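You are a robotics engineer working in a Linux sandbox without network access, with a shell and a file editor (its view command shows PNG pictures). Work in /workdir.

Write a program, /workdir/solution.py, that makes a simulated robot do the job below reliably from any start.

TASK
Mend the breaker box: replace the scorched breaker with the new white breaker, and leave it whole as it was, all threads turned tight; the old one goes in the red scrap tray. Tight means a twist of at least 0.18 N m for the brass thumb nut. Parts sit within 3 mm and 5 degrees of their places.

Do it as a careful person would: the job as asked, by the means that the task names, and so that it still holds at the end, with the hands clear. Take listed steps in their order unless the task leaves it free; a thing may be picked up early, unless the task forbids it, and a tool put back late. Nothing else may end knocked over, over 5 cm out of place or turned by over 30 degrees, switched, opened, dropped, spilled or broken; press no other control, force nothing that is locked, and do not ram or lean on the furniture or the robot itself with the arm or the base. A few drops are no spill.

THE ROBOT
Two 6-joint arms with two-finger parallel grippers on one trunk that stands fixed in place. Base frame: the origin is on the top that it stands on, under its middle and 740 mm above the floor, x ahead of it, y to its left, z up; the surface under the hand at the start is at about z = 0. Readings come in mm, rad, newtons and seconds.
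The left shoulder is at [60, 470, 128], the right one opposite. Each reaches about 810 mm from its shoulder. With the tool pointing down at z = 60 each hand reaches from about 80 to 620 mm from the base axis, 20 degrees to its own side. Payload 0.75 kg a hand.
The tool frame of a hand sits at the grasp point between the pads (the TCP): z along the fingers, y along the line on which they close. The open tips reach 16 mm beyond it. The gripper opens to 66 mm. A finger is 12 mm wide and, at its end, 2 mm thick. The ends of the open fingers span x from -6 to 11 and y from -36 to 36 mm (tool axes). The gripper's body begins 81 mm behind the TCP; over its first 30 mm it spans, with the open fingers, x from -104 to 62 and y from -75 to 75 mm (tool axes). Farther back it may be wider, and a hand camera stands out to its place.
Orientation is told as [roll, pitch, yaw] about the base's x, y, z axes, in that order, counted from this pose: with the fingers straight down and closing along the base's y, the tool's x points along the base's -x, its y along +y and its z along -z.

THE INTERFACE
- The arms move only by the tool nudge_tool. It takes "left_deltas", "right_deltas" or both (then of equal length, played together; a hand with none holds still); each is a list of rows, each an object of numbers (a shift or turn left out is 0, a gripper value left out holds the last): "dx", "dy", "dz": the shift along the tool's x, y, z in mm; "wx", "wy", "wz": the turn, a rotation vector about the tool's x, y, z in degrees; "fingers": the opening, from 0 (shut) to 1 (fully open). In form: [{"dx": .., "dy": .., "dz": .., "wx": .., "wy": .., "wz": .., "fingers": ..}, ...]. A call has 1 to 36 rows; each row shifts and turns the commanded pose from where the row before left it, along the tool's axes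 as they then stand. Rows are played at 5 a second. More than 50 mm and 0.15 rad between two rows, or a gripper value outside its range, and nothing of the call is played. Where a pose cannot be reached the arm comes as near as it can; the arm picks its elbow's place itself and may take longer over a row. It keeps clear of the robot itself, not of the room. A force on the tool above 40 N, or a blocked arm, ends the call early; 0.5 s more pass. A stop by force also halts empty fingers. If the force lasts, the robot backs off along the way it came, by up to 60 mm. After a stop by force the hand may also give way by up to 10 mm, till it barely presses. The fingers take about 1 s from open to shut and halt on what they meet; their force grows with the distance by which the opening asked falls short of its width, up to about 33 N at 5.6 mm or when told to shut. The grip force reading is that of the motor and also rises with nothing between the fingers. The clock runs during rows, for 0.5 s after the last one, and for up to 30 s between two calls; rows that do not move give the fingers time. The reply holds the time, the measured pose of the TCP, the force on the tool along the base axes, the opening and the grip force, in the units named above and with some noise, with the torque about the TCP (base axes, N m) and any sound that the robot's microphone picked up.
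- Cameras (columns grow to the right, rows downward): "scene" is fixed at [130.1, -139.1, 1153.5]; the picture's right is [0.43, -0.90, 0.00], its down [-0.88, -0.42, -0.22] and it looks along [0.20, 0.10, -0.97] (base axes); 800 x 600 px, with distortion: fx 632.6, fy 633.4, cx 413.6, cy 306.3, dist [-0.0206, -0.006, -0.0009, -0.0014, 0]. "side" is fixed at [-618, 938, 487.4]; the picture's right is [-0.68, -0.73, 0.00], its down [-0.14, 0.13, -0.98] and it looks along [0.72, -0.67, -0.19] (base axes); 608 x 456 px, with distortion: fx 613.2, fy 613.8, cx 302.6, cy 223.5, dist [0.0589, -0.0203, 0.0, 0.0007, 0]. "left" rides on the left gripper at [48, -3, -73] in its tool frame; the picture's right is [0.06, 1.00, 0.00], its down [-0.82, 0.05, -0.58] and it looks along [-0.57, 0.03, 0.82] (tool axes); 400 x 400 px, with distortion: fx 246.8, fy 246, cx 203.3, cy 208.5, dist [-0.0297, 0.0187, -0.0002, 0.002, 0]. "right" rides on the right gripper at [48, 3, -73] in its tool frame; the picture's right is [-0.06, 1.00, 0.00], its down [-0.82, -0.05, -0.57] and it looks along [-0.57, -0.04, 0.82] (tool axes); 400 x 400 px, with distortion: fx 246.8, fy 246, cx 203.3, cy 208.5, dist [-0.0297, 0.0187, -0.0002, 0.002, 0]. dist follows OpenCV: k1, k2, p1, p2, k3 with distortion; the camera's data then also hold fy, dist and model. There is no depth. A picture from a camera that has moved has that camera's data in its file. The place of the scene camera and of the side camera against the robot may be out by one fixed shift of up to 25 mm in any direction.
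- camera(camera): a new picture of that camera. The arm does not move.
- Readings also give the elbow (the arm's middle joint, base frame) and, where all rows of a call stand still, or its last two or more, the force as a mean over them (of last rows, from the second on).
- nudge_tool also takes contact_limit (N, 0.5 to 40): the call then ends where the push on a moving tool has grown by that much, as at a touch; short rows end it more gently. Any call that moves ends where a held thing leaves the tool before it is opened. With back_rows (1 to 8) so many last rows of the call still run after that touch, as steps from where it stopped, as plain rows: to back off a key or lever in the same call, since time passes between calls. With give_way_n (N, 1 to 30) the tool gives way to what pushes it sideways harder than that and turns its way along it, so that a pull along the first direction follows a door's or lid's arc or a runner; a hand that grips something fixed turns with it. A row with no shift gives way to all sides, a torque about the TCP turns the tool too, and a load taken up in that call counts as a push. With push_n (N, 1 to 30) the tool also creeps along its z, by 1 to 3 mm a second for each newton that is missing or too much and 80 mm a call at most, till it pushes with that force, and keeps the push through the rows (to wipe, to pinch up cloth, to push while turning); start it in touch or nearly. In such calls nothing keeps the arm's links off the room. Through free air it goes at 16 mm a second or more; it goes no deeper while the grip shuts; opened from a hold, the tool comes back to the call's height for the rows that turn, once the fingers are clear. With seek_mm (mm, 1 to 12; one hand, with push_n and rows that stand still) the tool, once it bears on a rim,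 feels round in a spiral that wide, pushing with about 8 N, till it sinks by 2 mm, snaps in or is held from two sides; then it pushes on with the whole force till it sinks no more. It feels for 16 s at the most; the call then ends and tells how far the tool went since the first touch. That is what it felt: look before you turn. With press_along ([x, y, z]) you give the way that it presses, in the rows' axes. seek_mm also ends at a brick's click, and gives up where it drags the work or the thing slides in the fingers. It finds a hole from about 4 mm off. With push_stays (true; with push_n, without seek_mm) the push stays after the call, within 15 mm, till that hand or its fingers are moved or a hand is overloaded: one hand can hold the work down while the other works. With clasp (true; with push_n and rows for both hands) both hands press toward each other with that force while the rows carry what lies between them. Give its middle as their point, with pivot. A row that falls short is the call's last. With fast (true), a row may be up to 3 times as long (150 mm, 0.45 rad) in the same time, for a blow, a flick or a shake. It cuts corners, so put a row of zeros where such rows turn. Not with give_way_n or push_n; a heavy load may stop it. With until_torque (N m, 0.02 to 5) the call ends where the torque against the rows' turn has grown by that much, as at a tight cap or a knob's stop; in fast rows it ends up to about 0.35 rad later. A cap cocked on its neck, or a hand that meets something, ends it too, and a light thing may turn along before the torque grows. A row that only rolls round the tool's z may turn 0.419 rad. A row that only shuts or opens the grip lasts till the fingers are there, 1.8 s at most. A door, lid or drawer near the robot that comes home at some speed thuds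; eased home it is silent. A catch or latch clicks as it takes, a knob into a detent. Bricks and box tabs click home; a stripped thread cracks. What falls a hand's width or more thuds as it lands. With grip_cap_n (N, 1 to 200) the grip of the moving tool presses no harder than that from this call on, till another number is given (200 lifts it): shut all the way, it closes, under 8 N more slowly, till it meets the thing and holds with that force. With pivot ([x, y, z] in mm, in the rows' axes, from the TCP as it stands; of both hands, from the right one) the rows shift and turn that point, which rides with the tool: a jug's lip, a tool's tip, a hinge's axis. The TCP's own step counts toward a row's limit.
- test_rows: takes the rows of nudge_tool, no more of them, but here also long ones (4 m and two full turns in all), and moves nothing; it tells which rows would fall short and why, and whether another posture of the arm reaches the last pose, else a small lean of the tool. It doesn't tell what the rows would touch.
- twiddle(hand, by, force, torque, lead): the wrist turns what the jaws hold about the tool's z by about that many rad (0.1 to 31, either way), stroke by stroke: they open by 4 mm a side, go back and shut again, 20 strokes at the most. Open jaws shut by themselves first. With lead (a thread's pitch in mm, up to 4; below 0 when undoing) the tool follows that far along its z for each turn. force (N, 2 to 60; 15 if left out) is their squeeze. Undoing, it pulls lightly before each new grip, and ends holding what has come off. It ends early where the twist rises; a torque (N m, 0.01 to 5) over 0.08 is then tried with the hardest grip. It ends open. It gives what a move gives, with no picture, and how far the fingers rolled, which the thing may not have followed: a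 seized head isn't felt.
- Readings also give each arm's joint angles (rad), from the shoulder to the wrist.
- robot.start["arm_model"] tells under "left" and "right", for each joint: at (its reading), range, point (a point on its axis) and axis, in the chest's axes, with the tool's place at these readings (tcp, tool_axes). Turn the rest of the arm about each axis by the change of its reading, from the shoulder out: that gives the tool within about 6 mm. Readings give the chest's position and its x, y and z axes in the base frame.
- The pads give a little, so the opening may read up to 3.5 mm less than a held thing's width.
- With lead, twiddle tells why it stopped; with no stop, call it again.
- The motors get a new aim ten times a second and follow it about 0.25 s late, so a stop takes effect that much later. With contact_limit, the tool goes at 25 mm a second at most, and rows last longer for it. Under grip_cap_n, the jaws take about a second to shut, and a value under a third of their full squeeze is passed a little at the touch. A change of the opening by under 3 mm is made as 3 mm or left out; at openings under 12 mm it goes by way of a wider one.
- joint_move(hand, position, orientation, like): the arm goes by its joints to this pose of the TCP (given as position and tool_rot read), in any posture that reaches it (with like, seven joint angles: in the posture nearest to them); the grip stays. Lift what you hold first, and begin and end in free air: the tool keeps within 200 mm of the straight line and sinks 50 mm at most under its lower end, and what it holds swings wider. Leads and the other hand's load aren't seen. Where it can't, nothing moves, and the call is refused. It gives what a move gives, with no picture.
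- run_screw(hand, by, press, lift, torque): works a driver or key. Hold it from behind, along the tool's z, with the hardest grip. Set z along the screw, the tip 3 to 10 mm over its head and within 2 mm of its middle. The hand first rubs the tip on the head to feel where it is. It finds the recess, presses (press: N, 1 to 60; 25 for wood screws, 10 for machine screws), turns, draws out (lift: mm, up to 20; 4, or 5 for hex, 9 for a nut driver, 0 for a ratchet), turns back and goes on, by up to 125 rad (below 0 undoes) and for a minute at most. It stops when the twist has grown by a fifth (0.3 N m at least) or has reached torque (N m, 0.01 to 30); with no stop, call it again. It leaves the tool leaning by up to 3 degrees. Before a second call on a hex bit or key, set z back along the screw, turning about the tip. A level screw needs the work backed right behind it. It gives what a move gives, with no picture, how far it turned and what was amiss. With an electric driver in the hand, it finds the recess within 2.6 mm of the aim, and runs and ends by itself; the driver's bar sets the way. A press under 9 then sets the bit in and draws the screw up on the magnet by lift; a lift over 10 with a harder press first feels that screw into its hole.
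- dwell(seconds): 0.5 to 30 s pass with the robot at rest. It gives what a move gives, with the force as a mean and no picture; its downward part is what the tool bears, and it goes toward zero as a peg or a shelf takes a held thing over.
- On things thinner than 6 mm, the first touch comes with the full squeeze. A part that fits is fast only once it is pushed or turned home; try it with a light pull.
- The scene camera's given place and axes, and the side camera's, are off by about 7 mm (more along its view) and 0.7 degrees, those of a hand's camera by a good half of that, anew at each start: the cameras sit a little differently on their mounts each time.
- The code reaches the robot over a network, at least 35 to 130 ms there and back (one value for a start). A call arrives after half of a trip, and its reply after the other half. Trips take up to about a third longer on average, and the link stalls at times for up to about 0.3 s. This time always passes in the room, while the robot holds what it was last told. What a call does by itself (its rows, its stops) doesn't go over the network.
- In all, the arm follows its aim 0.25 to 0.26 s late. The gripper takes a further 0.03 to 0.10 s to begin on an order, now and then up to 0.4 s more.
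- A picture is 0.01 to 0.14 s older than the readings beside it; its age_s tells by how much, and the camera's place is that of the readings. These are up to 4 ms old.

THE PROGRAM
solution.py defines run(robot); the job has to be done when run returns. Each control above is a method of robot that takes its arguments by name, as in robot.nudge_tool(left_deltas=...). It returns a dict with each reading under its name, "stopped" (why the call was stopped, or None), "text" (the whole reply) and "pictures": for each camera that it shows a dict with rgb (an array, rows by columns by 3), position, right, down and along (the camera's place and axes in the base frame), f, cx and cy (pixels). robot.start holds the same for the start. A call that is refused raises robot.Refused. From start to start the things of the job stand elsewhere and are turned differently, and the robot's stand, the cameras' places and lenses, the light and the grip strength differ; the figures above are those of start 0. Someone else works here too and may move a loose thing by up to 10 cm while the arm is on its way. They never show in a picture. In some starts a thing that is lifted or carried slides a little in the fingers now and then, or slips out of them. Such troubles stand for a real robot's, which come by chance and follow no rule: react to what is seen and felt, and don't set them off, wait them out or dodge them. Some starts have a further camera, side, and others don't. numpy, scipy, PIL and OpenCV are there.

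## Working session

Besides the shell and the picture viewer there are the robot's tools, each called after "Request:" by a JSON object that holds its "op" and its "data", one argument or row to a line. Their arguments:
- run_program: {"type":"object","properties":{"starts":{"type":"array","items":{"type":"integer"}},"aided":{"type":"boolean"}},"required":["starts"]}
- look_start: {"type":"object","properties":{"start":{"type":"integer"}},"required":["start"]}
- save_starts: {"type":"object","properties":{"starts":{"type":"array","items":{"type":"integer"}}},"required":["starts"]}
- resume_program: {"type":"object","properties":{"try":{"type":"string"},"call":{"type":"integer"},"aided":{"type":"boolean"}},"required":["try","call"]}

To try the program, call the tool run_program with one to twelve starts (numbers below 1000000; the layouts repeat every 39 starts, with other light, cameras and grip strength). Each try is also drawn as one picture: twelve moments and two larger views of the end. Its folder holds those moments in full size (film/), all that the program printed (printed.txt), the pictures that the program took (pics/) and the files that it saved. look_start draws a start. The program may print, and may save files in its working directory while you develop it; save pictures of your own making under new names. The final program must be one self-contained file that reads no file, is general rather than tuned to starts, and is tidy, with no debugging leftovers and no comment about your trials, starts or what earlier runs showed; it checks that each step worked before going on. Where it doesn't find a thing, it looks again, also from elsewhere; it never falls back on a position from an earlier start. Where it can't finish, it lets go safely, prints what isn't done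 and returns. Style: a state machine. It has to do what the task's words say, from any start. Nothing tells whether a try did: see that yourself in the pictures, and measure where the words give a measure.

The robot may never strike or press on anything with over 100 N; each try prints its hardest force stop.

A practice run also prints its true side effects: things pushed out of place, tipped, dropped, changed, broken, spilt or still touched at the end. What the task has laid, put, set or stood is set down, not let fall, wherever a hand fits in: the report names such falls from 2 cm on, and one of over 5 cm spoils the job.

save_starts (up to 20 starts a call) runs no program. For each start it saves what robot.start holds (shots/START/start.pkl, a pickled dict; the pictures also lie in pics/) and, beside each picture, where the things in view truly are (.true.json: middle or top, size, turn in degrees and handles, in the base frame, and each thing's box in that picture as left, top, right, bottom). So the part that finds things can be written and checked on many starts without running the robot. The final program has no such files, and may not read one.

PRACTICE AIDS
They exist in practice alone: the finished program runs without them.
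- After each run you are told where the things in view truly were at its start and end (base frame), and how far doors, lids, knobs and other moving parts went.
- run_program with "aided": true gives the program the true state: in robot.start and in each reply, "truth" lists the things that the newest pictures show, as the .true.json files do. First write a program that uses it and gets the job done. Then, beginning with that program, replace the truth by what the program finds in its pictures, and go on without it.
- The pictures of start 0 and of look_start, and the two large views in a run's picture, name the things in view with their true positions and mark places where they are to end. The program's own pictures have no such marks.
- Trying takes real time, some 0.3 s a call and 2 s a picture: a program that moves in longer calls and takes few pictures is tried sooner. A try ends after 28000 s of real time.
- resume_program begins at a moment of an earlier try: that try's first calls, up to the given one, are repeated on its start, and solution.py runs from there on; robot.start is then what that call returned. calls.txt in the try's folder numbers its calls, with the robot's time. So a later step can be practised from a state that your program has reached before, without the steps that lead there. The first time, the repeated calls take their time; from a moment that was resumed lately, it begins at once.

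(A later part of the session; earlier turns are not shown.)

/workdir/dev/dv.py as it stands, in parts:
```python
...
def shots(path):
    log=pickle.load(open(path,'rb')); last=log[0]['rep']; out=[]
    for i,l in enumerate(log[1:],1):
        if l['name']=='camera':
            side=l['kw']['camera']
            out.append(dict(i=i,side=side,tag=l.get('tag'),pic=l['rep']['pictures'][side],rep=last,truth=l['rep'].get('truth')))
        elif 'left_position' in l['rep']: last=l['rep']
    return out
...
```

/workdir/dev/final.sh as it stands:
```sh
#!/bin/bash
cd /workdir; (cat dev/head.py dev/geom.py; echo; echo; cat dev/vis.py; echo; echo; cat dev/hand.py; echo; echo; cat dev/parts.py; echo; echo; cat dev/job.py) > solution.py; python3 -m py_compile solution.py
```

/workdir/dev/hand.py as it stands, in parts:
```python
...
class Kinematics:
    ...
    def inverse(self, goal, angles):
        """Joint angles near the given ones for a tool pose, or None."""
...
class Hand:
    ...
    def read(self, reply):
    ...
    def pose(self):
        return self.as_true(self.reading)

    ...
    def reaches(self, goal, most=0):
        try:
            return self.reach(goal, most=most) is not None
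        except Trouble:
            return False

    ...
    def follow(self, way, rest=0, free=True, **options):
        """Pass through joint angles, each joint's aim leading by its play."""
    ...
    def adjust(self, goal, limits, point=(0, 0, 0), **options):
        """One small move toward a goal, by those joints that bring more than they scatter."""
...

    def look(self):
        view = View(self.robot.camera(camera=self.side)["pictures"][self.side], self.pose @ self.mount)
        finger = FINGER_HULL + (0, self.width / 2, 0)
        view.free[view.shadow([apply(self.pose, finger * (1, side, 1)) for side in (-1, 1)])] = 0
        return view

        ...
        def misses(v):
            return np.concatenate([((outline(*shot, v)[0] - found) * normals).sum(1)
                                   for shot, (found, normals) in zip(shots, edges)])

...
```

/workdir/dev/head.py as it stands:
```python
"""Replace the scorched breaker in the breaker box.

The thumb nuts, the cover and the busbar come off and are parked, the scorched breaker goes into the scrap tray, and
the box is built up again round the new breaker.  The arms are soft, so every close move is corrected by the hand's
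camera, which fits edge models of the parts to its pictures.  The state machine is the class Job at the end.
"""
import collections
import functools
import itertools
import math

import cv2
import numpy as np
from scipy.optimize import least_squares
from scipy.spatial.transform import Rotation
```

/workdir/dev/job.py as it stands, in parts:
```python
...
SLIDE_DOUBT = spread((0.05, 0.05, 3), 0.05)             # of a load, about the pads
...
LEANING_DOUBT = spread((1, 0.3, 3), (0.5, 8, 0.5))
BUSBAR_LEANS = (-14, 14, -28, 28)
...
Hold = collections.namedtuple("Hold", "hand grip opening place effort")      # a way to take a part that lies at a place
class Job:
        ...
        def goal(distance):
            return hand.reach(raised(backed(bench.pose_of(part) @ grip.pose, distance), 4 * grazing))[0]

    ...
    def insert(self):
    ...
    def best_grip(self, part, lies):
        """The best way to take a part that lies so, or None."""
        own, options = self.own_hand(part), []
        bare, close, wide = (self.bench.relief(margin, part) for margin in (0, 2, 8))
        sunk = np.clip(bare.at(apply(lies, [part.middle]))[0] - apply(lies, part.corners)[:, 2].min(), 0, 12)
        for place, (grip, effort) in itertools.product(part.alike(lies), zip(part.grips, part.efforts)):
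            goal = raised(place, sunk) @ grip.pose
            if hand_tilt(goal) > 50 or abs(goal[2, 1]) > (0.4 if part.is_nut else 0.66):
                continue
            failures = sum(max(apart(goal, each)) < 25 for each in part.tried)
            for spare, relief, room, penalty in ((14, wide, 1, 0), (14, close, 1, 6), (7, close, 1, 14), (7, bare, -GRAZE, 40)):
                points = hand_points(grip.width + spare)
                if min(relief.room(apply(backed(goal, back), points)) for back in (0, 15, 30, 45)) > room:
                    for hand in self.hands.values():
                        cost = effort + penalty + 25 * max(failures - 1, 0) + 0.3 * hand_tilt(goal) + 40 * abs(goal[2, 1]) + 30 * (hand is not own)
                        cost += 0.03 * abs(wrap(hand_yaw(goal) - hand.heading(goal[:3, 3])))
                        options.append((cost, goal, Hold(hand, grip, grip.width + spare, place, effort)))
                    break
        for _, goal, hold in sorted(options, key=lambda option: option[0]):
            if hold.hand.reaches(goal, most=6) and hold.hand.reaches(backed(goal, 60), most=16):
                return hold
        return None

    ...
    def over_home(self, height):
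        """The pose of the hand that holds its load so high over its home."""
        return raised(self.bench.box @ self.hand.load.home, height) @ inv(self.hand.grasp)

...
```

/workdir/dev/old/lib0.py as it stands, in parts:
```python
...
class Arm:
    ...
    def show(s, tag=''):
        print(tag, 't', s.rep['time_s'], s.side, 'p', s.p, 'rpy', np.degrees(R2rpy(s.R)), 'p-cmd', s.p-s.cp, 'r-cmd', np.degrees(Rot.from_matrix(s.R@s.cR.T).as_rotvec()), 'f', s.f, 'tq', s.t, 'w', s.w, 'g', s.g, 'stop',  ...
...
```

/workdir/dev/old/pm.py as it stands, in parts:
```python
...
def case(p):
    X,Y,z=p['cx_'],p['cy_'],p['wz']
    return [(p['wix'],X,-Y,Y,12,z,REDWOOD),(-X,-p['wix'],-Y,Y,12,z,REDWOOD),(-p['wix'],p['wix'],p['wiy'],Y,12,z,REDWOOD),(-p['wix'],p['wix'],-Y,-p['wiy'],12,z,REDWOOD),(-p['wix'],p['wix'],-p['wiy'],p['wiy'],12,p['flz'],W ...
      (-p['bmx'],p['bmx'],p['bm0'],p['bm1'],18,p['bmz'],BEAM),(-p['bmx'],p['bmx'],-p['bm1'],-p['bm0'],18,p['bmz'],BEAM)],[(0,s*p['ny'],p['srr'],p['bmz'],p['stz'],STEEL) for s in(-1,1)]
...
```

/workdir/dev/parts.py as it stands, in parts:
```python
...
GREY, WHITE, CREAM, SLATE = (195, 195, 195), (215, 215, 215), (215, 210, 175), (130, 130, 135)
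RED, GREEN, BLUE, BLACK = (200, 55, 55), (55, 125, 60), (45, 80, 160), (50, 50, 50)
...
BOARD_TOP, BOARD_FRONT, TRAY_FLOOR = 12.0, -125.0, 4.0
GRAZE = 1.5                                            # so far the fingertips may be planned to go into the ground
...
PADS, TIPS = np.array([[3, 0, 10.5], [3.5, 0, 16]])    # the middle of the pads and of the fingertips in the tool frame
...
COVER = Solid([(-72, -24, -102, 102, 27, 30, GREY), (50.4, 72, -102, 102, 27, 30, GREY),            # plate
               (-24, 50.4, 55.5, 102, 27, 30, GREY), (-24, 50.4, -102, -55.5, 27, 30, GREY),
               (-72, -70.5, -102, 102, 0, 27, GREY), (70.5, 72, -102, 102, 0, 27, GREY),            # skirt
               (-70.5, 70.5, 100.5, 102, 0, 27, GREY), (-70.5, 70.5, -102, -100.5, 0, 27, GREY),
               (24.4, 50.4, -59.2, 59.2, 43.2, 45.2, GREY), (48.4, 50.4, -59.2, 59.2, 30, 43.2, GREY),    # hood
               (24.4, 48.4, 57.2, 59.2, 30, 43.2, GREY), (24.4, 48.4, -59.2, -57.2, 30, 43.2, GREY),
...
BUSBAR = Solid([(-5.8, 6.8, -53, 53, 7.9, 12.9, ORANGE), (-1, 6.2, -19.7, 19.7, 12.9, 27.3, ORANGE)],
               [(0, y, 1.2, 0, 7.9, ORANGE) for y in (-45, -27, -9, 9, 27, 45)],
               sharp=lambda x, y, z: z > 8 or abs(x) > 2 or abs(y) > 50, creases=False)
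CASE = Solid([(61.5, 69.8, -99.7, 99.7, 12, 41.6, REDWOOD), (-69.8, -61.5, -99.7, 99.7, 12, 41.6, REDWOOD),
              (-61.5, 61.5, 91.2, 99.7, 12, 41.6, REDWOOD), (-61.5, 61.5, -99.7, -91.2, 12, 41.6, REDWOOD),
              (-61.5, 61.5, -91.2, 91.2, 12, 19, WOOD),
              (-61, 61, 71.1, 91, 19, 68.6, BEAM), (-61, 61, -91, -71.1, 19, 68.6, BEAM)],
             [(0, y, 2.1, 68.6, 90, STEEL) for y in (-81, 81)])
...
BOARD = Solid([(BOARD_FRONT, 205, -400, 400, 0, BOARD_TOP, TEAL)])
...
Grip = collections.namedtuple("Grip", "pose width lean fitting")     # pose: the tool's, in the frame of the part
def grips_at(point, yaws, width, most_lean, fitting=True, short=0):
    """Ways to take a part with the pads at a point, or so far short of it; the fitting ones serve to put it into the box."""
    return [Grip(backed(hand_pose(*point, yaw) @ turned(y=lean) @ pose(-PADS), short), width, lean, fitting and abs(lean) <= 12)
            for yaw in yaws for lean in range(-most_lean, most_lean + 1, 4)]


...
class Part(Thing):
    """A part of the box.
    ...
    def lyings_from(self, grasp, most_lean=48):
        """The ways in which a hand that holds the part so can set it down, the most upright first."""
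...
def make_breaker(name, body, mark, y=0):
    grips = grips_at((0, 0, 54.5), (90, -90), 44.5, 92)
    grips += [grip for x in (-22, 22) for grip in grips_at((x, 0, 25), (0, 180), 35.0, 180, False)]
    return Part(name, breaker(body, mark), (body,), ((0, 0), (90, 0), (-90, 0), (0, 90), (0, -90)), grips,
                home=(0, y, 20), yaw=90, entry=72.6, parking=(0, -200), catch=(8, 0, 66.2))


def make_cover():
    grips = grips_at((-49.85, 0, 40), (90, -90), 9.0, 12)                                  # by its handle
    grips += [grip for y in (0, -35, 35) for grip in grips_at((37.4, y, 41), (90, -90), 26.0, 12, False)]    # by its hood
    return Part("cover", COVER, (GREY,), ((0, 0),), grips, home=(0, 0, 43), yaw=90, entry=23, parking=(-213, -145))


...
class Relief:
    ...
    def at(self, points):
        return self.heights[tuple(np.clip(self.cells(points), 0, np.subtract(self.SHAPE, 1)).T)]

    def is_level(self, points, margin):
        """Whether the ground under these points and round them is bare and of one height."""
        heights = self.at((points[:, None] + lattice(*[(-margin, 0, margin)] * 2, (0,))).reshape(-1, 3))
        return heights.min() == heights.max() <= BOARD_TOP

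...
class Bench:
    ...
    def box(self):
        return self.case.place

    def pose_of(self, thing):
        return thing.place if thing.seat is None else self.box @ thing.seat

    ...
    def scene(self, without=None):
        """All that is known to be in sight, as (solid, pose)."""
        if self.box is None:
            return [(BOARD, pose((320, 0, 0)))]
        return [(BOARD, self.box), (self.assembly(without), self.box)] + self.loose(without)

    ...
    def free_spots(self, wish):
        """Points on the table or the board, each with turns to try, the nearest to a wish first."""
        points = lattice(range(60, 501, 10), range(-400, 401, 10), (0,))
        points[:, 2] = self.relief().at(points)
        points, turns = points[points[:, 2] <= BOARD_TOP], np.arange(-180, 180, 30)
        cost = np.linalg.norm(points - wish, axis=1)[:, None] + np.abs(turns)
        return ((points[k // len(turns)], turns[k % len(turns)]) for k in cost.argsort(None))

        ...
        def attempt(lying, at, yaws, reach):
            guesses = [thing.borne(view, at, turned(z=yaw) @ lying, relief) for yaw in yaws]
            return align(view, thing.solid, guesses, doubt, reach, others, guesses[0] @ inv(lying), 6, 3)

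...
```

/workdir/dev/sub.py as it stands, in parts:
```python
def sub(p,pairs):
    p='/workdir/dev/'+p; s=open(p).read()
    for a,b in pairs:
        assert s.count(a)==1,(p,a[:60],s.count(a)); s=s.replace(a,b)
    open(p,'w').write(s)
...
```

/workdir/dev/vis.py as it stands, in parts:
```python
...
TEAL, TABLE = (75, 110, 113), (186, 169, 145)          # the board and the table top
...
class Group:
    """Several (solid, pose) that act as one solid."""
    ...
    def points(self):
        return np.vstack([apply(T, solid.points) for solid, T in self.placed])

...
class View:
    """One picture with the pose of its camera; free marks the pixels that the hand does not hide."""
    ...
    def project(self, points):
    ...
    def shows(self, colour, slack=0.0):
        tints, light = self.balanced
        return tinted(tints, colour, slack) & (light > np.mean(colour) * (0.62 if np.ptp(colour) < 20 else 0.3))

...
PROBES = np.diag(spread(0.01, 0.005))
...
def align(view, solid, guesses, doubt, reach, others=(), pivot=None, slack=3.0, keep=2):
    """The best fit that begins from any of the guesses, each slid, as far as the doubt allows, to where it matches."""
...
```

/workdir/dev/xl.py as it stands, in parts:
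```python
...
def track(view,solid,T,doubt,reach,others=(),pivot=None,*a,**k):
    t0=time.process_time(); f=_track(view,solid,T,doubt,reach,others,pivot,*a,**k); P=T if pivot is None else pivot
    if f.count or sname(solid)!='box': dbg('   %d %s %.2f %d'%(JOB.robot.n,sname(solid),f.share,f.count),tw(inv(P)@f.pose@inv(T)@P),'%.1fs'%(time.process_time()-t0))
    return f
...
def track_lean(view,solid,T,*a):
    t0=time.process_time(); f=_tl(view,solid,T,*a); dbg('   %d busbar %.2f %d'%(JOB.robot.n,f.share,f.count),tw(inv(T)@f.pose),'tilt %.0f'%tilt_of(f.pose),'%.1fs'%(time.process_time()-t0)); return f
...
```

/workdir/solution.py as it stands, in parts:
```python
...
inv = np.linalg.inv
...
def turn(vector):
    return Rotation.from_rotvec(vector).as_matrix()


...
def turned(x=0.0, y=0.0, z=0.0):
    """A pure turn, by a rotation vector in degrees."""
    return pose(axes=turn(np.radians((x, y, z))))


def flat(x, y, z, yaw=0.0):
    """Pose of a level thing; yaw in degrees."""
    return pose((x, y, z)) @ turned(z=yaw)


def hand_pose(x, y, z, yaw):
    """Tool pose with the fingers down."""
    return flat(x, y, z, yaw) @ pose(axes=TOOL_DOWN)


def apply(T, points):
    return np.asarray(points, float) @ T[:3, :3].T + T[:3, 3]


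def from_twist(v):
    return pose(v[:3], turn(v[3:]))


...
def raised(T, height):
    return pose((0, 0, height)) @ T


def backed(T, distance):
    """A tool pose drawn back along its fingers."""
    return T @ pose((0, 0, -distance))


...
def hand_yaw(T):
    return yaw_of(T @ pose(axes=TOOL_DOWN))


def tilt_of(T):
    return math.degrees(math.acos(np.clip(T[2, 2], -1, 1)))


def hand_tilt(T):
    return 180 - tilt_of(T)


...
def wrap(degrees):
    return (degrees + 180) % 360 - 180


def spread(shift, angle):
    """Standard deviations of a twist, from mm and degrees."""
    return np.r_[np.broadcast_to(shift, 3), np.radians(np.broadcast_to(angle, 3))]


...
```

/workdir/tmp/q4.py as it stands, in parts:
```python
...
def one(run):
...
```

```bash
cd /workdir; for f in head geom vis hand parts job; do cp dev/$f.py dev/old/${f}_041.py; done; cp solution.py tmp/before_wrap.py; awk 'length>120{print FILENAME":"FNR": "length": "$0}' dev/head.py dev/geom.py dev/vis.py dev/hand.py dev/parts.py dev/job.py; python3 -m pyflakes solution.py 2>&1 | head
```

```text
dev/vis.py:10: 122:     If only some of its edges are sharp in a picture, sharp(x, y, z) tells their points.  Its creases may not show at all.
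dev/vis.py:205: 121:         return offsets[3:-3], profile[:, 4:-2] - profile[:, 2:-4], tints[:, 6:] - tints[:, :-6], profile[:, 3:-3].mean(2)
dev/vis.py:213: 124:         self.smooth = cv2.GaussianBlur(np.where(view.shows(colour)[..., None], colour, TABLE).astype(np.float32), (0, 0), 1)
dev/vis.py:341: 132:             score += np.clip(step @ wanted.astype(np.float32), -0.02, 0.05) if sure else 0.5 * np.minimum(np.abs(step).max(2), 0.05)
dev/vis.py:355: 121:             at = np.array([view.project(apply(about @ from_twist(twist + v), local))[0] for v in (np.zeros(6), *PROBES)])
dev/vis.py:376: 133:     """Fit a slim thing of one colour; its edges look much alike at other leans about the pivot's y, so these must fit far better."""
dev/hand.py:122: 124:         """The grasp as the pads force it to be: its slide along them and its turn about their axis are all that is kept."""
dev/hand.py:177: 124:             count = max(1, math.ceil(np.linalg.norm(line) / step), math.ceil(np.degrees(np.linalg.norm(spin)) / angle_step))
dev/hand.py:180: 122:                 way.append(self.arm.inverse(pose(start[:3, 3] + part * line, turn(part * spin) @ start[:3, :3]), way[-1]))
dev/hand.py:299: 127:         """Creep along a way in the base frame till the hand pushes so hard; the aim then leads by 7 mm and 1 more a newton."""
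dev/hand.py:342: 124:             shots.append((View(self.robot.camera(camera=self.side)["pictures"][self.side]), self.width - self.width_offset))
dev/parts.py:60: 125:     """Ways to take a part with the pads at a point, or so far short of it; the fitting ones serve to put it into the box."""
dev/parts.py:61: 128:     return [Grip(backed(hand_pose(*point, yaw) @ turned(y=lean) @ pose(-PADS), short), width, lean, fitting and abs(lean) <= 12)
dev/parts.py:66: 123:     """Something to be found.  Its lyings are the ways it can rest, the proper one first; it looks alike after a period."""
dev/parts.py:146: 126:             misses = [np.cross(T[:3, :3] @ each, (0, 0, 1)) if T[2, :3] @ each > 0.97 else None for T, each in zip(held, ups)]
dev/parts.py:158: 124:             return abs(grip.lean / 14) ** 3 if self.solid is BUSBAR else tilt_of(next(self.lyings_from(inv(grip.pose), 44)))
dev/parts.py:179: 122:     grips += [grip for y in (0, -35, 35) for grip in grips_at((37.4, y, 41), (90, -90), 26.0, 12, False)]    # by its hood
dev/parts.py:227: 124:         self.neighbours = [make_breaker("main switch", SLATE, RED, 36), make_breaker("lighting breaker", CREAM, GREEN, -36)]
dev/parts.py:272: 123:         return Group([(CASE, pose())] + [(p.solid, p.seat) for p in self.parts if p.seat is not None and p is not without])
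dev/parts.py:327: 126:         """Fits of a thing whose middle shows near a pixel, lying in each of its ways: rough, and refined either way round."""
dev/parts.py:329: 123:         heading = 0 if thing.last_seen is None else math.degrees(math.atan2(-thing.last_seen[0, 1], thing.last_seen[1, 1]))
dev/parts.py:340: 127:             fits += [rough] + [attempt(lying, at, np.add(yaw + spin, (-4, 0, 4)), reach / 3) for spin in range(0, period, 180)]
dev/parts.py:344: 124:         """The best fit of a thing anywhere in a view.  The busbar's edges look like the box's, so its colour counts too."""
dev/parts.py:361: 123:             pixels += [at for at in view.project([apply(thing.last_seen, thing.middle)]) if view.read(view.free, at[None])]
dev/job.py:122: 121:         found = align(overview, bench.case.solid, guesses, spread((25, 25, 1), (0.3, 0.3, 4)), 120, [(BOARD, bench.box)])
dev/job.py:198: 123:         hand.follow(way[:2])                                   # the joints' friction turns round, which feels like a touch
dev/job.py:277: 122:         """A catch has opened that should be shut: see that the breakers are in line, and press each part that has one."""
dev/job.py:377: 122:         """A picture from the hand at work.  It corrects the lie of the load and, if it shows the box, the hand's pose."""
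dev/job.py:400: 131:         found = track(view, part.solid, hand.pose @ hand.grasp, SLIDE_DOUBT, 2, others, pads, drops=drops, enough=0.9 * hand.share)
dev/job.py:404: 130:                 free = track_lean(view, part.solid, T, LEANING_DOUBT, 6, others, pads, BUSBAR_LEANS if hand.jolted else (), drops)
dev/job.py:491: 122:         found = track(view, part.solid, bench.pose_of(part), spread((0.5, 0.5, 3), 0.3), 5, bench.scene(part), enough=0.6)
dev/job.py:527: 128:             for spare, relief, room, penalty in ((14, wide, 1, 0), (14, close, 1, 6), (7, close, 1, 14), (7, bare, -GRAZE, 40)):
dev/job.py:531: 147:                         cost = effort + penalty + 25 * max(failures - 1, 0) + 0.3 * hand_tilt(goal) + 40 * abs(goal[2, 1]) + 30 * (hand is not own)
dev/job.py:541: 125:         """The pose in which to set the load down: upright if the grip allows, else so that the next grip is a better one."""
dev/job.py:548: 126:                     and near.room(apply(goal, points)) > -GRAZE and hand.reaches(goal) and hand.reaches(raised(goal, 60), 10))
dev/job.py:568: 123:             yield [tray @ flat(0, 0, TRAY_FLOOR, yaw + change) @ lying for change in sorted(range(-180, 180, 30), key=abs)]
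dev/job.py:571: 125:         """For each way that the load can lie, its poses on bare ground.  The busbar stands only if it leans on the board."""
dev/job.py:582: 130:                 spots = (flat(*point, yaw + change) @ lying for point, change in bench.free_spots(apply(bench.box, part.parking)))
dev/job.py:583: 128:                 yield (spot for spot in spots if all(bare.is_level(apply(spot, part.shell), margin) for margin in part.margins))
dev/job.py:660: 123:             hand.adjust(pose(lead) @ self.over_home(max(height - 4, floor - 1) - 2 * stalls), spread((0.5, 0.5, 1.2), 0.5),
dev/job.py:721: 121:         """Turn the held nut by these steps, till the mean of the last readings reaches a twist; tells whether it did."""
python3.13: No module named pyflakes
```

```bash
cd /workdir; cat dev/sub.py; cat > tmp/w1.py <<'EOF'
import sys; sys.path.insert(0,'dev')
from sub import sub
sub('dev/vis.py',[
('''    If only some of its edges are sharp in a picture, sharp(x, y, z) tells their points.  Its creases may not show at all.
''','''    If only some of its edges are sharp in a picture, sharp(x, y, z) tells their points.  Its creases may not show.
'''),
('''        return offsets[3:-3], profile[:, 4:-2] - profile[:, 2:-4], tints[:, 6:] - tints[:, :-6], profile[:, 3:-3].mean(2)
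''','''        return (offsets[3:-3], profile[:, 4:-2] - profile[:, 2:-4], tints[:, 6:] - tints[:, :-6],
                profile[:, 3:-3].mean(2))
'''),
('''        self.smooth = cv2.GaussianBlur(np.where(view.shows(colour)[..., None], colour, TABLE).astype(np.float32), (0, 0), 1)
''','''        tones = np.where(view.shows(colour)[..., None], colour, TABLE)
        self.smooth = cv2.GaussianBlur(tones.astype(np.float32), (0, 0), 1)
'''),
('''            score += np.clip(step @ wanted.astype(np.float32), -0.02, 0.05) if sure else 0.5 * np.minimum(np.abs(step).max(2), 0.05)
''','''            if sure:
                score += np.clip(step @ wanted.astype(np.float32), -0.02, 0.05)
            else:
                score += 0.5 * np.minimum(np.abs(step).max(2), 0.05)
'''),
('''            at = np.array([view.project(apply(about @ from_twist(twist + v), local))[0] for v in (np.zeros(6), *PROBES)])
''','''            at = np.vstack([view.project(apply(about @ from_twist(twist + v), local)) for v in (np.zeros(6), *PROBES)])
'''),
('''    """Fit a slim thing of one colour; its edges look much alike at other leans about the pivot's y, so these must fit far better."""
''','''    """Fit a slim thing of one colour.  It looks much alike at other leans, so these have to fit far better."""
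'''),
])
sub('dev/hand.py',[
('''        """The grasp as the pads force it to be: its slide along them and its turn about their axis are all that is kept."""
''','''        """The grasp as the pads force it to be: only the slide along them and the turn about their axis are kept."""
'''),
('''            count = max(1, math.ceil(np.linalg.norm(line) / step), math.ceil(np.degrees(np.linalg.norm(spin)) / angle_step))
''','''            count = math.ceil(max(1, np.linalg.norm(line) / step, np.degrees(np.linalg.norm(spin)) / angle_step))
'''),
('''                way.append(self.arm.inverse(pose(start[:3, 3] + part * line, turn(part * spin) @ start[:3, :3]), way[-1]))
''','''                between = pose(start[:3, 3] + part * line, turn(part * spin) @ start[:3, :3])
                way.append(self.arm.inverse(between, way[-1]))
'''),
('''        """Creep along a way in the base frame till the hand pushes so hard; the aim then leads by 7 mm and 1 more a newton."""
''','''        """Creep along a way in the base frame till the hand pushes so hard; the aim leads by 7 mm and 1 a newton."""
'''),
('''            shots.append((View(self.robot.camera(camera=self.side)["pictures"][self.side]), self.width - self.width_offset))
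''','''            shots.append((View(self.picture()), self.width - self.width_offset))
'''),
('''    def look(self):
        view = View(self.robot.camera(camera=self.side)["pictures"][self.side], self.pose @ self.mount)
''','''    def picture(self):
        return self.robot.camera(camera=self.side)["pictures"][self.side]

    def look(self):
        view = View(self.picture(), self.pose @ self.mount)
'''),
])
sub('dev/parts.py',[
('''    """Ways to take a part with the pads at a point, or so far short of it; the fitting ones serve to put it into the box."""
    return [Grip(backed(hand_pose(*point, yaw) @ turned(y=lean) @ pose(-PADS), short), width, lean, fitting and abs(lean) <= 12)
''','''    """Ways to take a part with the pads at a point, or so far short of it; the fitting ones can put it into the box."""
    return [Grip(backed(hand_pose(*point, yaw) @ turned(y=lean) @ pose(-PADS), short), width, lean,
                 fitting and abs(lean) <= 12)
'''),
('''    """Something to be found.  Its lyings are the ways it can rest, the proper one first; it looks alike after a period."""
''','''    """Something to be found.  lyings: the ways it can rest, the proper one first; it looks alike after a period."""
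'''),
('''            misses = [np.cross(T[:3, :3] @ each, (0, 0, 1)) if T[2, :3] @ each > 0.97 else None for T, each in zip(held, ups)]
            for size, index in sorted((np.linalg.norm(miss), k) for k, miss in enumerate(misses) if miss is not None):
''','''            misses = {k: np.cross(T[:3, :3] @ each, (0, 0, 1))
                      for k, (T, each) in enumerate(zip(held, ups)) if T[2, :3] @ each > 0.97}
            for size, index in sorted((np.linalg.norm(miss), k) for k, miss in misses.items()):
'''),
('''            return abs(grip.lean / 14) ** 3 if self.solid is BUSBAR else tilt_of(next(self.lyings_from(inv(grip.pose), 44)))
''','''            if self.solid is BUSBAR:
                return abs(grip.lean / 14) ** 3
            return tilt_of(next(self.lyings_from(inv(grip.pose), 44)))
'''),
('''    grips = grips_at((-49.85, 0, 40), (90, -90), 9.0, 12)                                  # by its handle
    grips += [grip for y in (0, -35, 35) for grip in grips_at((37.4, y, 41), (90, -90), 26.0, 12, False)]    # by its hood
    return Part("cover", COVER, (GREY,), ((0, 0),), grips, home=(0, 0, 43), yaw=90, entry=23, parking=(-213, -145))
''','''    by_handle = grips_at((-49.85, 0, 40), (90, -90), 9.0, 12)
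    by_hood = [grip for y in (0, -35, 35) for grip in grips_at((37.4, y, 41), (90, -90), 26.0, 12, False)]
    return Part("cover", COVER, (GREY,), ((0, 0),), by_handle + by_hood,
                home=(0, 0, 43), yaw=90, entry=23, parking=(-213, -145))
'''),
('''        self.neighbours = [make_breaker("main switch", SLATE, RED, 36), make_breaker("lighting breaker", CREAM, GREEN, -36)]
''','''        self.neighbours = [make_breaker("main switch", SLATE, RED, 36),
                           make_breaker("lighting breaker", CREAM, GREEN, -36)]
'''),
('''        return Group([(CASE, pose())] + [(p.solid, p.seat) for p in self.parts if p.seat is not None and p is not without])
''','''        seated = [(part.solid, part.seat) for part in self.parts if part.seat is not None and part is not without]
        return Group([(CASE, pose()), *seated])
'''),
('''        """Fits of a thing whose middle shows near a pixel, lying in each of its ways: rough, and refined either way round."""
''','''        """Fits of a thing whose middle shows near a pixel, for each lying: rough, and refined either way round."""
'''),
('''        heading = 0 if thing.last_seen is None else math.degrees(math.atan2(-thing.last_seen[0, 1], thing.last_seen[1, 1]))
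        reach = 10 + 0.42 * thing.size.max()
''','''        last = pose() if thing.last_seen is None else thing.last_seen
        heading, reach = math.degrees(math.atan2(-last[0, 1], last[1, 1])), 10 + 0.42 * thing.size.max()
'''),
('''            fits += [rough] + [attempt(lying, at, np.add(yaw + spin, (-4, 0, 4)), reach / 3) for spin in range(0, period, 180)]
''','''            fits.append(rough)
            fits += [attempt(lying, at, np.add(yaw + spin, (-4, 0, 4)), reach / 3) for spin in range(0, period, 180)]
'''),
('''        """The best fit of a thing anywhere in a view.  The busbar's edges look like the box's, so its colour counts too."""
''','''        """The best fit of a thing anywhere in a view.  The busbar's edges look like the box's, so its colour counts."""
'''),
('''            pixels += [at for at in view.project([apply(thing.last_seen, thing.middle)]) if view.read(view.free, at[None])]
''','''            last = view.project([apply(thing.last_seen, thing.middle)])
            pixels += list(last[view.read(view.free, last) > 0])
'''),
])
sub('dev/job.py',[
('''        found = align(overview, bench.case.solid, guesses, spread((25, 25, 1), (0.3, 0.3, 4)), 120, [(BOARD, bench.box)])
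''','''        doubt = spread((25, 25, 1), (0.3, 0.3, 4))
        found = align(overview, bench.case.solid, guesses, doubt, 120, [(BOARD, bench.box)])
'''),
('''        hand.follow(way[:2])                                   # the joints' friction turns round, which feels like a touch
''','''        hand.follow(way[:2])                           # the joints' friction turns round, which feels like a touch
'''),
('''        """A catch has opened that should be shut: see that the breakers are in line, and press each part that has one."""
''','''        """A catch has opened that should be shut: see that the breakers are in line, and press the parts home."""
'''),
('''        """A picture from the hand at work.  It corrects the lie of the load and, if it shows the box, the hand's pose."""
''','''        """A picture from the hand at work.  It corrects the lie of the load and, if the box shows, the hand's pose."""
'''),
('''        found = track(view, part.solid, hand.pose @ hand.grasp, SLIDE_DOUBT, 2, others, pads, drops=drops, enough=0.9 * hand.share)
''','''        found = track(view, part.solid, hand.pose @ hand.grasp, SLIDE_DOUBT, 2, others, pads,
                      drops=drops, enough=0.9 * hand.share)
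'''),
('''                free = track_lean(view, part.solid, T, LEANING_DOUBT, 6, others, pads, BUSBAR_LEANS if hand.jolted else (), drops)
''','''                leans = BUSBAR_LEANS if hand.jolted else ()
                free = track_lean(view, part.solid, T, LEANING_DOUBT, 6, others, pads, leans, drops)
'''),
('''        found = track(view, part.solid, bench.pose_of(part), spread((0.5, 0.5, 3), 0.3), 5, bench.scene(part), enough=0.6)
''','''        doubt = spread((0.5, 0.5, 3), 0.3)
        found = track(view, part.solid, bench.pose_of(part), doubt, 5, bench.scene(part), enough=0.6)
'''),
('''        bare, close, wide = (self.bench.relief(margin, part) for margin in (0, 2, 8))
''','''        bare, close, wide = (self.bench.relief(margin, part) for margin in (0, 2, 8))
        clearances = ((14, wide, 1, 0), (14, close, 1, 6), (7, close, 1, 14), (7, bare, -GRAZE, 40))
'''),
('''            for spare, relief, room, penalty in ((14, wide, 1, 0), (14, close, 1, 6), (7, close, 1, 14), (7, bare, -GRAZE, 40)):
''','''            cost = effort + 25 * max(failures - 1, 0) + 0.3 * hand_tilt(goal) + 40 * abs(goal[2, 1])
            for spare, relief, room, penalty in clearances:
'''),
('''                        cost = effort + penalty + 25 * max(failures - 1, 0) + 0.3 * hand_tilt(goal) + 40 * abs(goal[2, 1]) + 30 * (hand is not own)
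                        cost += 0.03 * abs(wrap(hand_yaw(goal) - hand.heading(goal[:3, 3])))
                        options.append((cost, goal, Hold(hand, grip, grip.width + spare, place, effort)))
''','''                        awkward = 30 * (hand is not own) + 0.03 * abs(wrap(hand_yaw(goal) - hand.heading(goal[:3, 3])))
                        hold = Hold(hand, grip, grip.width + spare, place, effort)
                        options.append((cost + penalty + awkward, goal, hold))
'''),
('''        """The pose in which to set the load down: upright if the grip allows, else so that the next grip is a better one."""
''','''        """The pose in which to set the load down: upright if the grip allows, else so that the next grip is better."""
'''),
('''                    and near.room(apply(goal, points)) > -GRAZE and hand.reaches(goal) and hand.reaches(raised(goal, 60), 10))
''','''                    and near.room(apply(goal, points)) > -GRAZE
                    and hand.reaches(goal) and hand.reaches(raised(goal, 60), 10))
'''),
('''            yield [tray @ flat(0, 0, TRAY_FLOOR, yaw + change) @ lying for change in sorted(range(-180, 180, 30), key=abs)]
''','''            yield [tray @ flat(0, 0, TRAY_FLOOR, yaw + change) @ lying
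                   for change in sorted(range(-180, 180, 30), key=abs)]
'''),
('''        """For each way that the load can lie, its poses on bare ground.  The busbar stands only if it leans on the board."""
''','''        """For each way that the load can lie, its poses on bare ground.  The busbar stands by leaning on the board."""
'''),
('''                spots = (flat(*point, yaw + change) @ lying for point, change in bench.free_spots(apply(bench.box, part.parking)))
                yield (spot for spot in spots if all(bare.is_level(apply(spot, part.shell), margin) for margin in part.margins))
''','''                spots = (flat(*point, yaw + change) @ lying
                         for point, change in bench.free_spots(apply(bench.box, part.parking)))
                yield (spot for spot in spots
                       if all(bare.is_level(apply(spot, part.shell), margin) for margin in part.margins))
'''),
('''            hand.adjust(pose(lead) @ self.over_home(max(height - 4, floor - 1) - 2 * stalls), spread((0.5, 0.5, 1.2), 0.5),
                        hand.grasp[:3, 3], free=False)
''','''            goal = pose(lead) @ self.over_home(max(height - 4, floor - 1) - 2 * stalls)
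            hand.adjust(goal, spread((0.5, 0.5, 1.2), 0.5), hand.grasp[:3, 3], free=False)
'''),
('''        """Turn the held nut by these steps, till the mean of the last readings reaches a twist; tells whether it did."""
''','''        """Turn the held nut by these steps till the mean of the last readings reaches a twist; tells whether it did."""
'''),
])
EOF
python3 tmp/w1.py; dev/final.sh; awk 'length>120{print FILENAME":"FNR": "length": "$0}' solution.py; cat tmp/q4.py | head -60; cat dev/xl.py | head -120
```

```text
def sub(p,pairs):
    p='/workdir/dev/'+p; s=open(p).read()
    for a,b in pairs:
        assert s.count(a)==1,(p,a[:60],s.count(a)); s=s.replace(a,b)
    open(p,'w').write(s)
def redef(p,name,new,indent='    '):
    """replace the whole def of that name"""
    import re
    p='/workdir/dev/'+p; s=open(p).read()
    m=re.search(r'^%sdef %s\(.*?(?=^(?:%s(?:def |@|# ----)|\S)|\Z)'%(indent,name,indent),s,re.S|re.M) if indent else re.search(r'^def %s\(.*?(?=^\S|\Z)(?<=\n)'%name,s[:],re.S|re.M)
    assert m,name
    old=m.group(0); tail=old[len(old.rstrip('\n')):]
    s=s[:m.start()]+(new.strip('\n')+tail if new else '')+s[m.end():]; open(p,'w').write(s)
solution.py:131: 122:     If only some of its edges are sharp in a picture, sharp(x, y, z) tells their points.  Its creases may not show at all.
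solution.py:326: 121:         return offsets[3:-3], profile[:, 4:-2] - profile[:, 2:-4], tints[:, 6:] - tints[:, :-6], profile[:, 3:-3].mean(2)
solution.py:334: 124:         self.smooth = cv2.GaussianBlur(np.where(view.shows(colour)[..., None], colour, TABLE).astype(np.float32), (0, 0), 1)
solution.py:462: 132:             score += np.clip(step @ wanted.astype(np.float32), -0.02, 0.05) if sure else 0.5 * np.minimum(np.abs(step).max(2), 0.05)
solution.py:476: 121:             at = np.array([view.project(apply(about @ from_twist(twist + v), local))[0] for v in (np.zeros(6), *PROBES)])
solution.py:497: 133:     """Fit a slim thing of one colour; its edges look much alike at other leans about the pivot's y, so these must fit far better."""
solution.py:628: 124:         """The grasp as the pads force it to be: its slide along them and its turn about their axis are all that is kept."""
solution.py:683: 124:             count = max(1, math.ceil(np.linalg.norm(line) / step), math.ceil(np.degrees(np.linalg.norm(spin)) / angle_step))
solution.py:686: 122:                 way.append(self.arm.inverse(pose(start[:3, 3] + part * line, turn(part * spin) @ start[:3, :3]), way[-1]))
solution.py:805: 127:         """Creep along a way in the base frame till the hand pushes so hard; the aim then leads by 7 mm and 1 more a newton."""
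solution.py:848: 124:             shots.append((View(self.robot.camera(camera=self.side)["pictures"][self.side]), self.width - self.width_offset))
solution.py:952: 125:     """Ways to take a part with the pads at a point, or so far short of it; the fitting ones serve to put it into the box."""
solution.py:953: 128:     return [Grip(backed(hand_pose(*point, yaw) @ turned(y=lean) @ pose(-PADS), short), width, lean, fitting and abs(lean) <= 12)
solution.py:958: 123:     """Something to be found.  Its lyings are the ways it can rest, the proper one first; it looks alike after a period."""
solution.py:1038: 126:             misses = [np.cross(T[:3, :3] @ each, (0, 0, 1)) if T[2, :3] @ each > 0.97 else None for T, each in zip(held, ups)]
solution.py:1050: 124:             return abs(grip.lean / 14) ** 3 if self.solid is BUSBAR else tilt_of(next(self.lyings_from(inv(grip.pose), 44)))
solution.py:1071: 122:     grips += [grip for y in (0, -35, 35) for grip in grips_at((37.4, y, 41), (90, -90), 26.0, 12, False)]    # by its hood
solution.py:1119: 124:         self.neighbours = [make_breaker("main switch", SLATE, RED, 36), make_breaker("lighting breaker", CREAM, GREEN, -36)]
solution.py:1164: 123:         return Group([(CASE, pose())] + [(p.solid, p.seat) for p in self.parts if p.seat is not None and p is not without])
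solution.py:1219: 126:         """Fits of a thing whose middle shows near a pixel, lying in each of its ways: rough, and refined either way round."""
solution.py:1221: 123:         heading = 0 if thing.last_seen is None else math.degrees(math.atan2(-thing.last_seen[0, 1], thing.last_seen[1, 1]))
solution.py:1232: 127:             fits += [rough] + [attempt(lying, at, np.add(yaw + spin, (-4, 0, 4)), reach / 3) for spin in range(0, period, 180)]
solution.py:1236: 124:         """The best fit of a thing anywhere in a view.  The busbar's edges look like the box's, so its colour counts too."""
solution.py:1253: 123:             pixels += [at for at in view.project([apply(thing.last_seen, thing.middle)]) if view.read(view.free, at[None])]
solution.py:1387: 121:         found = align(overview, bench.case.solid, guesses, spread((25, 25, 1), (0.3, 0.3, 4)), 120, [(BOARD, bench.box)])
solution.py:1463: 123:         hand.follow(way[:2])                                   # the joints' friction turns round, which feels like a touch
solution.py:1542: 122:         """A catch has opened that should be shut: see that the breakers are in line, and press each part that has one."""
solution.py:1642: 122:         """A picture from the hand at work.  It corrects the lie of the load and, if it shows the box, the hand's pose."""
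solution.py:1665: 131:         found = track(view, part.solid, hand.pose @ hand.grasp, SLIDE_DOUBT, 2, others, pads, drops=drops, enough=0.9 * hand.share)
solution.py:1669: 130:                 free = track_lean(view, part.solid, T, LEANING_DOUBT, 6, others, pads, BUSBAR_LEANS if hand.jolted else (), drops)
solution.py:1756: 122:         found = track(view, part.solid, bench.pose_of(part), spread((0.5, 0.5, 3), 0.3), 5, bench.scene(part), enough=0.6)
solution.py:1792: 128:             for spare, relief, room, penalty in ((14, wide, 1, 0), (14, close, 1, 6), (7, close, 1, 14), (7, bare, -GRAZE, 40)):
solution.py:1796: 147:                         cost = effort + penalty + 25 * max(failures - 1, 0) + 0.3 * hand_tilt(goal) + 40 * abs(goal[2, 1]) + 30 * (hand is not own)
solution.py:1806: 125:         """The pose in which to set the load down: upright if the grip allows, else so that the next grip is a better one."""
solution.py:1813: 126:                     and near.room(apply(goal, points)) > -GRAZE and hand.reaches(goal) and hand.reaches(raised(goal, 60), 10))
solution.py:1833: 123:             yield [tray @ flat(0, 0, TRAY_FLOOR, yaw + change) @ lying for change in sorted(range(-180, 180, 30), key=abs)]
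solution.py:1836: 125:         """For each way that the load can lie, its poses on bare ground.  The busbar stands only if it leans on the board."""
solution.py:1847: 130:                 spots = (flat(*point, yaw + change) @ lying for point, change in bench.free_spots(apply(bench.box, part.parking)))
solution.py:1848: 128:                 yield (spot for spot in spots if all(bare.is_level(apply(spot, part.shell), margin) for margin in part.margins))
solution.py:1925: 123:             hand.adjust(pose(lead) @ self.over_home(max(height - 4, floor - 1) - 2 * stalls), spread((0.5, 0.5, 1.2), 0.5),
solution.py:1986: 121:         """Turn the held nut by these steps, till the mean of the last readings reaches a twist; tells whether it did."""
import os; os.environ['OMP_NUM_THREADS']='1'; os.environ['OPENBLAS_NUM_THREADS']='1'
exec(open('/workdir/dev/dv.py').read())
import multiprocessing as mp,re,collections
def one(run):
    marks=pickle.load(open('/workdir/runs/%s/marks.pkl'%run,'rb')); _logs[run]=([{'rep':{}}],marks)
    txt=open('/workdir/runs/%s/dbg.txt'%run).read(); cnt=collections.Counter(); out=[]
    for m in marks:
        nm=m[0]; k=cnt[nm]; cnt[nm]+=1
        if not nm.startswith(('take','park','scrap')): continue
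        old=txt.split('== %s %d '%(nm,m[1]))[1].split('\n')[1].strip()
        j,_=revive(run,'%s#%d'%(nm,k))
        try:
            if nm.startswith('take'):
                h,g,o=j.plan_grip(j.part); T=j.bench.pose_of(j.part)@g.pose
                new='grip %s lean %s %s open %s tilt %.0f yaw %.0f'%(h.side,g.lean,g.fitting,o,hand_tilt(T),hand_yaw(T))
            else:
                T=j.plan_spot(j.part,nm.startswith('scrap')); new='spot %s tilt %.0f hand %.0f'%(T[:3,3],tilt_of(T),hand_tilt(T@inv(j.hand.grasp)))
        except Trouble as e: new=str(e)
        if not old.startswith(new): out.append('%s %s: %s  =>  %s'%(run,nm,old,new))
    return out
runs=sorted(os.path.basename(d) for d in glob.glob('/workdir/runs/034_*')+glob.glob('/workdir/runs/029_*'))
for o in mp.Pool(2).map(one,runs,1):
    for l in o: print(l)
# dev: experiment layer (logging, checkpoints)
import pickle,builtins,base64,time,traceback
_dbg=open('dbg.txt','w')
def dbg(*a,**k): builtins.print(*a,file=_dbg,flush=True)
def print(*a):
    dbg('##',*a)
    if not str(a[0]).startswith('Trouble'): builtins.print(*[str(x)[:300] for x in a],'[troubles %d]'%JOB.troubles)
np.set_printoptions(precision=1,suppress=True,linewidth=200)
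def tw(T): v=to_twist(T); return np.r_[v[:3],np.degrees(v[3:])]
def extra(rep): return {k:v for k,v in rep.items() if v is not None and not k.startswith(('head pan','left_','right_','chest','right joints','left joints','text','pictures','truth','hardest','stops so','time_s'))}
class Rec:
    def __init__(s, robot): s._r=robot; s.start=robot.start; s.Refused=robot.Refused; s.log=[dict(name='start',kw={},rep=robot.start)]; s.base=0
    def __getattr__(s, n):
        f=getattr(s._r,n)
        def g(**kw):
            rep=f(**kw); s.log.append(dict(name=n,kw=kw,rep=rep))
            e=extra(rep) if n!='camera' else None
            if e: dbg('   !',s.n,str(e)[:200])
            return rep
        return g
    @property
    def n(s): return s.base+len(s.log)-1
JOB=None
def things(j): return [*j.bench.parts,j.bench.tray,j.bench.case]
def sname(solid):
    if JOB is None: return '?'
    return next((t.name for t in things(JOB) if t.solid is solid),'box')
TRUE={'cover':'grey breaker cover','busbar':'orange busbar','scorched breaker':'scorched breaker','new breaker':'new white breaker','left thumb nut':'brass thumb nut','right thumb nut':'brass thumb nut','scrap tray':'red scrap tray','main switch':'grey main switch','lighting breaker':'cream lighting breaker'}
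def truth(name):
    for l in JOB.robot.log[::-1][:12]:
        t=[x for x in l['rep'].get('truth',[]) if x['name']==TRUE.get(name)]
        if t: return [(x['centre'],x['yaw'],x['tilt']) for x in t]
ATTR=('place','seat','last_seen','astray','done','loosened','misses','tried')
def snapshot(j):
    th={t.name:{k:getattr(t,k) for k in ATTR if hasattr(t,k)} for t in things(j)}
    hs={s:{**{k:v for k,v in H.__dict__.items() if k not in('robot','arm','reply')},'load':H.load and H.load.name,'grip':H.grip and tuple(H.grip)} for s,H in j.hands.items()}
    d={k:v for k,v in j.__dict__.items() if k not in('robot','hands','bench','hand','part')}
    return pickle.dumps((th,hs,d,j.hand.side,j.part and j.part.name))
def restore(j,blob):
    th,hs,d,side,part=pickle.loads(blob); by={t.name:t for t in things(j)}
    for n,a in th.items(): by[n].__dict__.update(a)
    for s,H in j.hands.items():
        H.__dict__.update(hs[s]); H.load=by.get(H.load); H.grip=H.grip and Grip(*H.grip); H.reply=j.robot.start
    j.__dict__.update(d); j.hand=j.hands[side]; j.part=by.get(part)
_track=track
def track(view,solid,T,doubt,reach,others=(),pivot=None,*a,**k):
    t0=time.process_time(); f=_track(view,solid,T,doubt,reach,others,pivot,*a,**k); P=T if pivot is None else pivot
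    if f.count or sname(solid)!='box': dbg('   %d %s %.2f %d'%(JOB.robot.n,sname(solid),f.share,f.count),tw(inv(P)@f.pose@inv(T)@P),'%.1fs'%(time.process_time()-t0))
    return f
_detect=Bench.detect
def _d(self,view,thing,*a):
    t0=time.process_time(); f=_detect(self,view,thing,*a)
    dbg('   %d detect %s %.2f %d'%(JOB.robot.n,thing.name,f.share,f.count),None if f.pose is None else (apply(f.pose,thing.middle),round(yaw_of(f.pose)),round(tilt_of(f.pose))),truth(thing.name) or '','%.1fs'%(time.process_time()-t0)); return f
Bench.detect=_d
_hl=Hand.look
def _l(self):
    v=_hl(self); self.robot.log[-1]['snap']=snapshot(JOB); return v
Hand.look=_l
_settle=Hand.settle
def _s(self,goal,*a,**k):
    n=self.robot.n; _settle(self,goal,*a,**k)
    if self.robot.n-n>5: dbg('   settle',self.robot.n-n,self.miss(goal,a[3] if len(a)>3 else (0,0,0))*[1,1,1,57.3,57.3,57.3])
Hand.settle=_s
_pd=Hand.push
def _p(self,force,*a,**k):
    z=self.pose[:3,3]; _pd(self,force,*a,**k); dbg('   push',force,k or '','d',self.pose[:3,3]-z,'F',self.force,'at',self.load and tw(inv(JOB.bench.box@self.load.home)@self.pose@self.grasp))
Hand.push=_p
_sink=Job.sink
def _k(self):
    n=self.robot.n; o=lambda:tw(inv(self.bench.box@self.hand.load.home)@self.hand.pose@self.hand.grasp); a=o(); ok=_sink(self); dbg('   sink',ok,self.robot.n-n,a,o(),self.hand.force); return ok
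Job.sink=_k
_pg=Job.plan_grip
def _g(self,part):
    t0=time.process_time(); h,g,o=_pg(self,part); dbg('   grip',h.side,'lean',g.lean,g.fitting,'open',o,'tilt %.0f yaw %.0f'%(hand_tilt(self.bench.pose_of(part)@g.pose),hand_yaw(self.bench.pose_of(part)@g.pose)),'%.1fs'%(time.process_time()-t0)); return h,g,o
Job.plan_grip=_g
_ps=Job.plan_spot
def _q(self,part,**k):
    t0=time.process_time(); T=_ps(self,part,**k); dbg('   spot',T[:3,3],'tilt %.0f hand %.0f'%(tilt_of(T),hand_tilt(T@inv(self.hand.grasp))),'%.1fs'%(time.process_time()-t0)); return T
Job.plan_spot=_q
_st=Job.stroke
def _t(self,nut,*a,**k):
    _st(self,nut,*a,**k); dbg('   stroke',a,'wrist %.0f h %.1f tq %.2f w %.1f'%(self.hand.wrist,nut.height,self.hand.twist,self.hand.width))
Job.stroke=_t
_tu=Job.turn_until
def _u(self,*a):
    n=len(self.robot.log); h=self.part.height; ok=_tu(self,*a); dbg('   turn h %.1f'%h,ok,' '.join('%d'%round(100*l['rep'][self.hand.side+'_wrist_torque'][2]) for l in self.robot.log[n:])); return ok
Job.turn_until=_u
_tl=track_lean
def track_lean(view,solid,T,*a):
    t0=time.process_time(); f=_tl(view,solid,T,*a); dbg('   %d busbar %.2f %d'%(JOB.robot.n,f.share,f.count),tw(inv(T)@f.pose),'tilt %.0f'%tilt_of(f.pose),'%.1fs'%(time.process_time()-t0)); return f
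def run(robot):
    global JOB
    robot=Rec(robot); state='choose'
    if RESUME:
        state,robot.base,blob,model=pickle.loads(base64.b64decode(RESUME)); state=THEN or state; robot.start={**model,**robot.start}
    job=JOB=Job(robot); model={k:v for k,v in robot.start.items() if k not in('pictures','truth','text')}
    if RESUME: restore(job,blob)
    marks=[]; state=getattr(job,state)
    try:
        while state:
            nm=state.__name__
            if nm!='choose':
                marks.append((nm+':'+(job.part.name.split()[0] if job.part else ''),robot.n,snapshot(job),model)); dbg('==',marks[-1][0],robot.n,'t',job.hand.reply['time_s'],'shift',job.hand.shift,np.degrees(turn_vector(job.hand.tilt)))
            if nm==STOP: break
            state=job.step(state)
            if nm not in('choose','take') and job.part and truth(job.part.name): dbg('   true',truth(job.part.name))
    except Exception as e:
        print('EXC',[(f.name,f.lineno) for f in traceback.extract_tb(e.__traceback__)][-5:],repr(e))
    finally:
        dbg('cpu',time.process_time()); marks.append(('end',robot.n,snapshot(job),model)); pickle.dump(marks,open('marks.pkl','wb')); pickle.dump(robot.log,open('log.pkl','wb'))
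STOP=NoneTraceback (most recent call last):
  File "/workdir/tmp/w1.py", line 3, in <module>
    sub('dev/vis.py',[
    ~~~^^^^^^^^^^^^^^^
    ('''    If only some of its edges are sharp in a picture, sharp(x, y, z) tells their points.  Its creases may not show at all.
    ^^^^^^^^^^^^^^^^^^^^^^^^^^^^^^^^^^^^^^^^^^^^^^^^^^^^^^^^^^^^^^^^^^^^^^^^^^^^^^^^^^^^^^^^^^^^^^^^^^^^^^^^^^^^^^^^^^^^^^^^^^^^^^
    ...<21 lines>...
    '''),
    ^^^^^
    ])
    ^^
  File "/workdir/dev/sub.py", line 2, in sub
    p='/workdir/dev/'+p; s=open(p).read()
                           ~~~~^^^
FileNotFoundError: [Errno 2] No such file or directory: '/workdir/dev/dev/vis.py'
```

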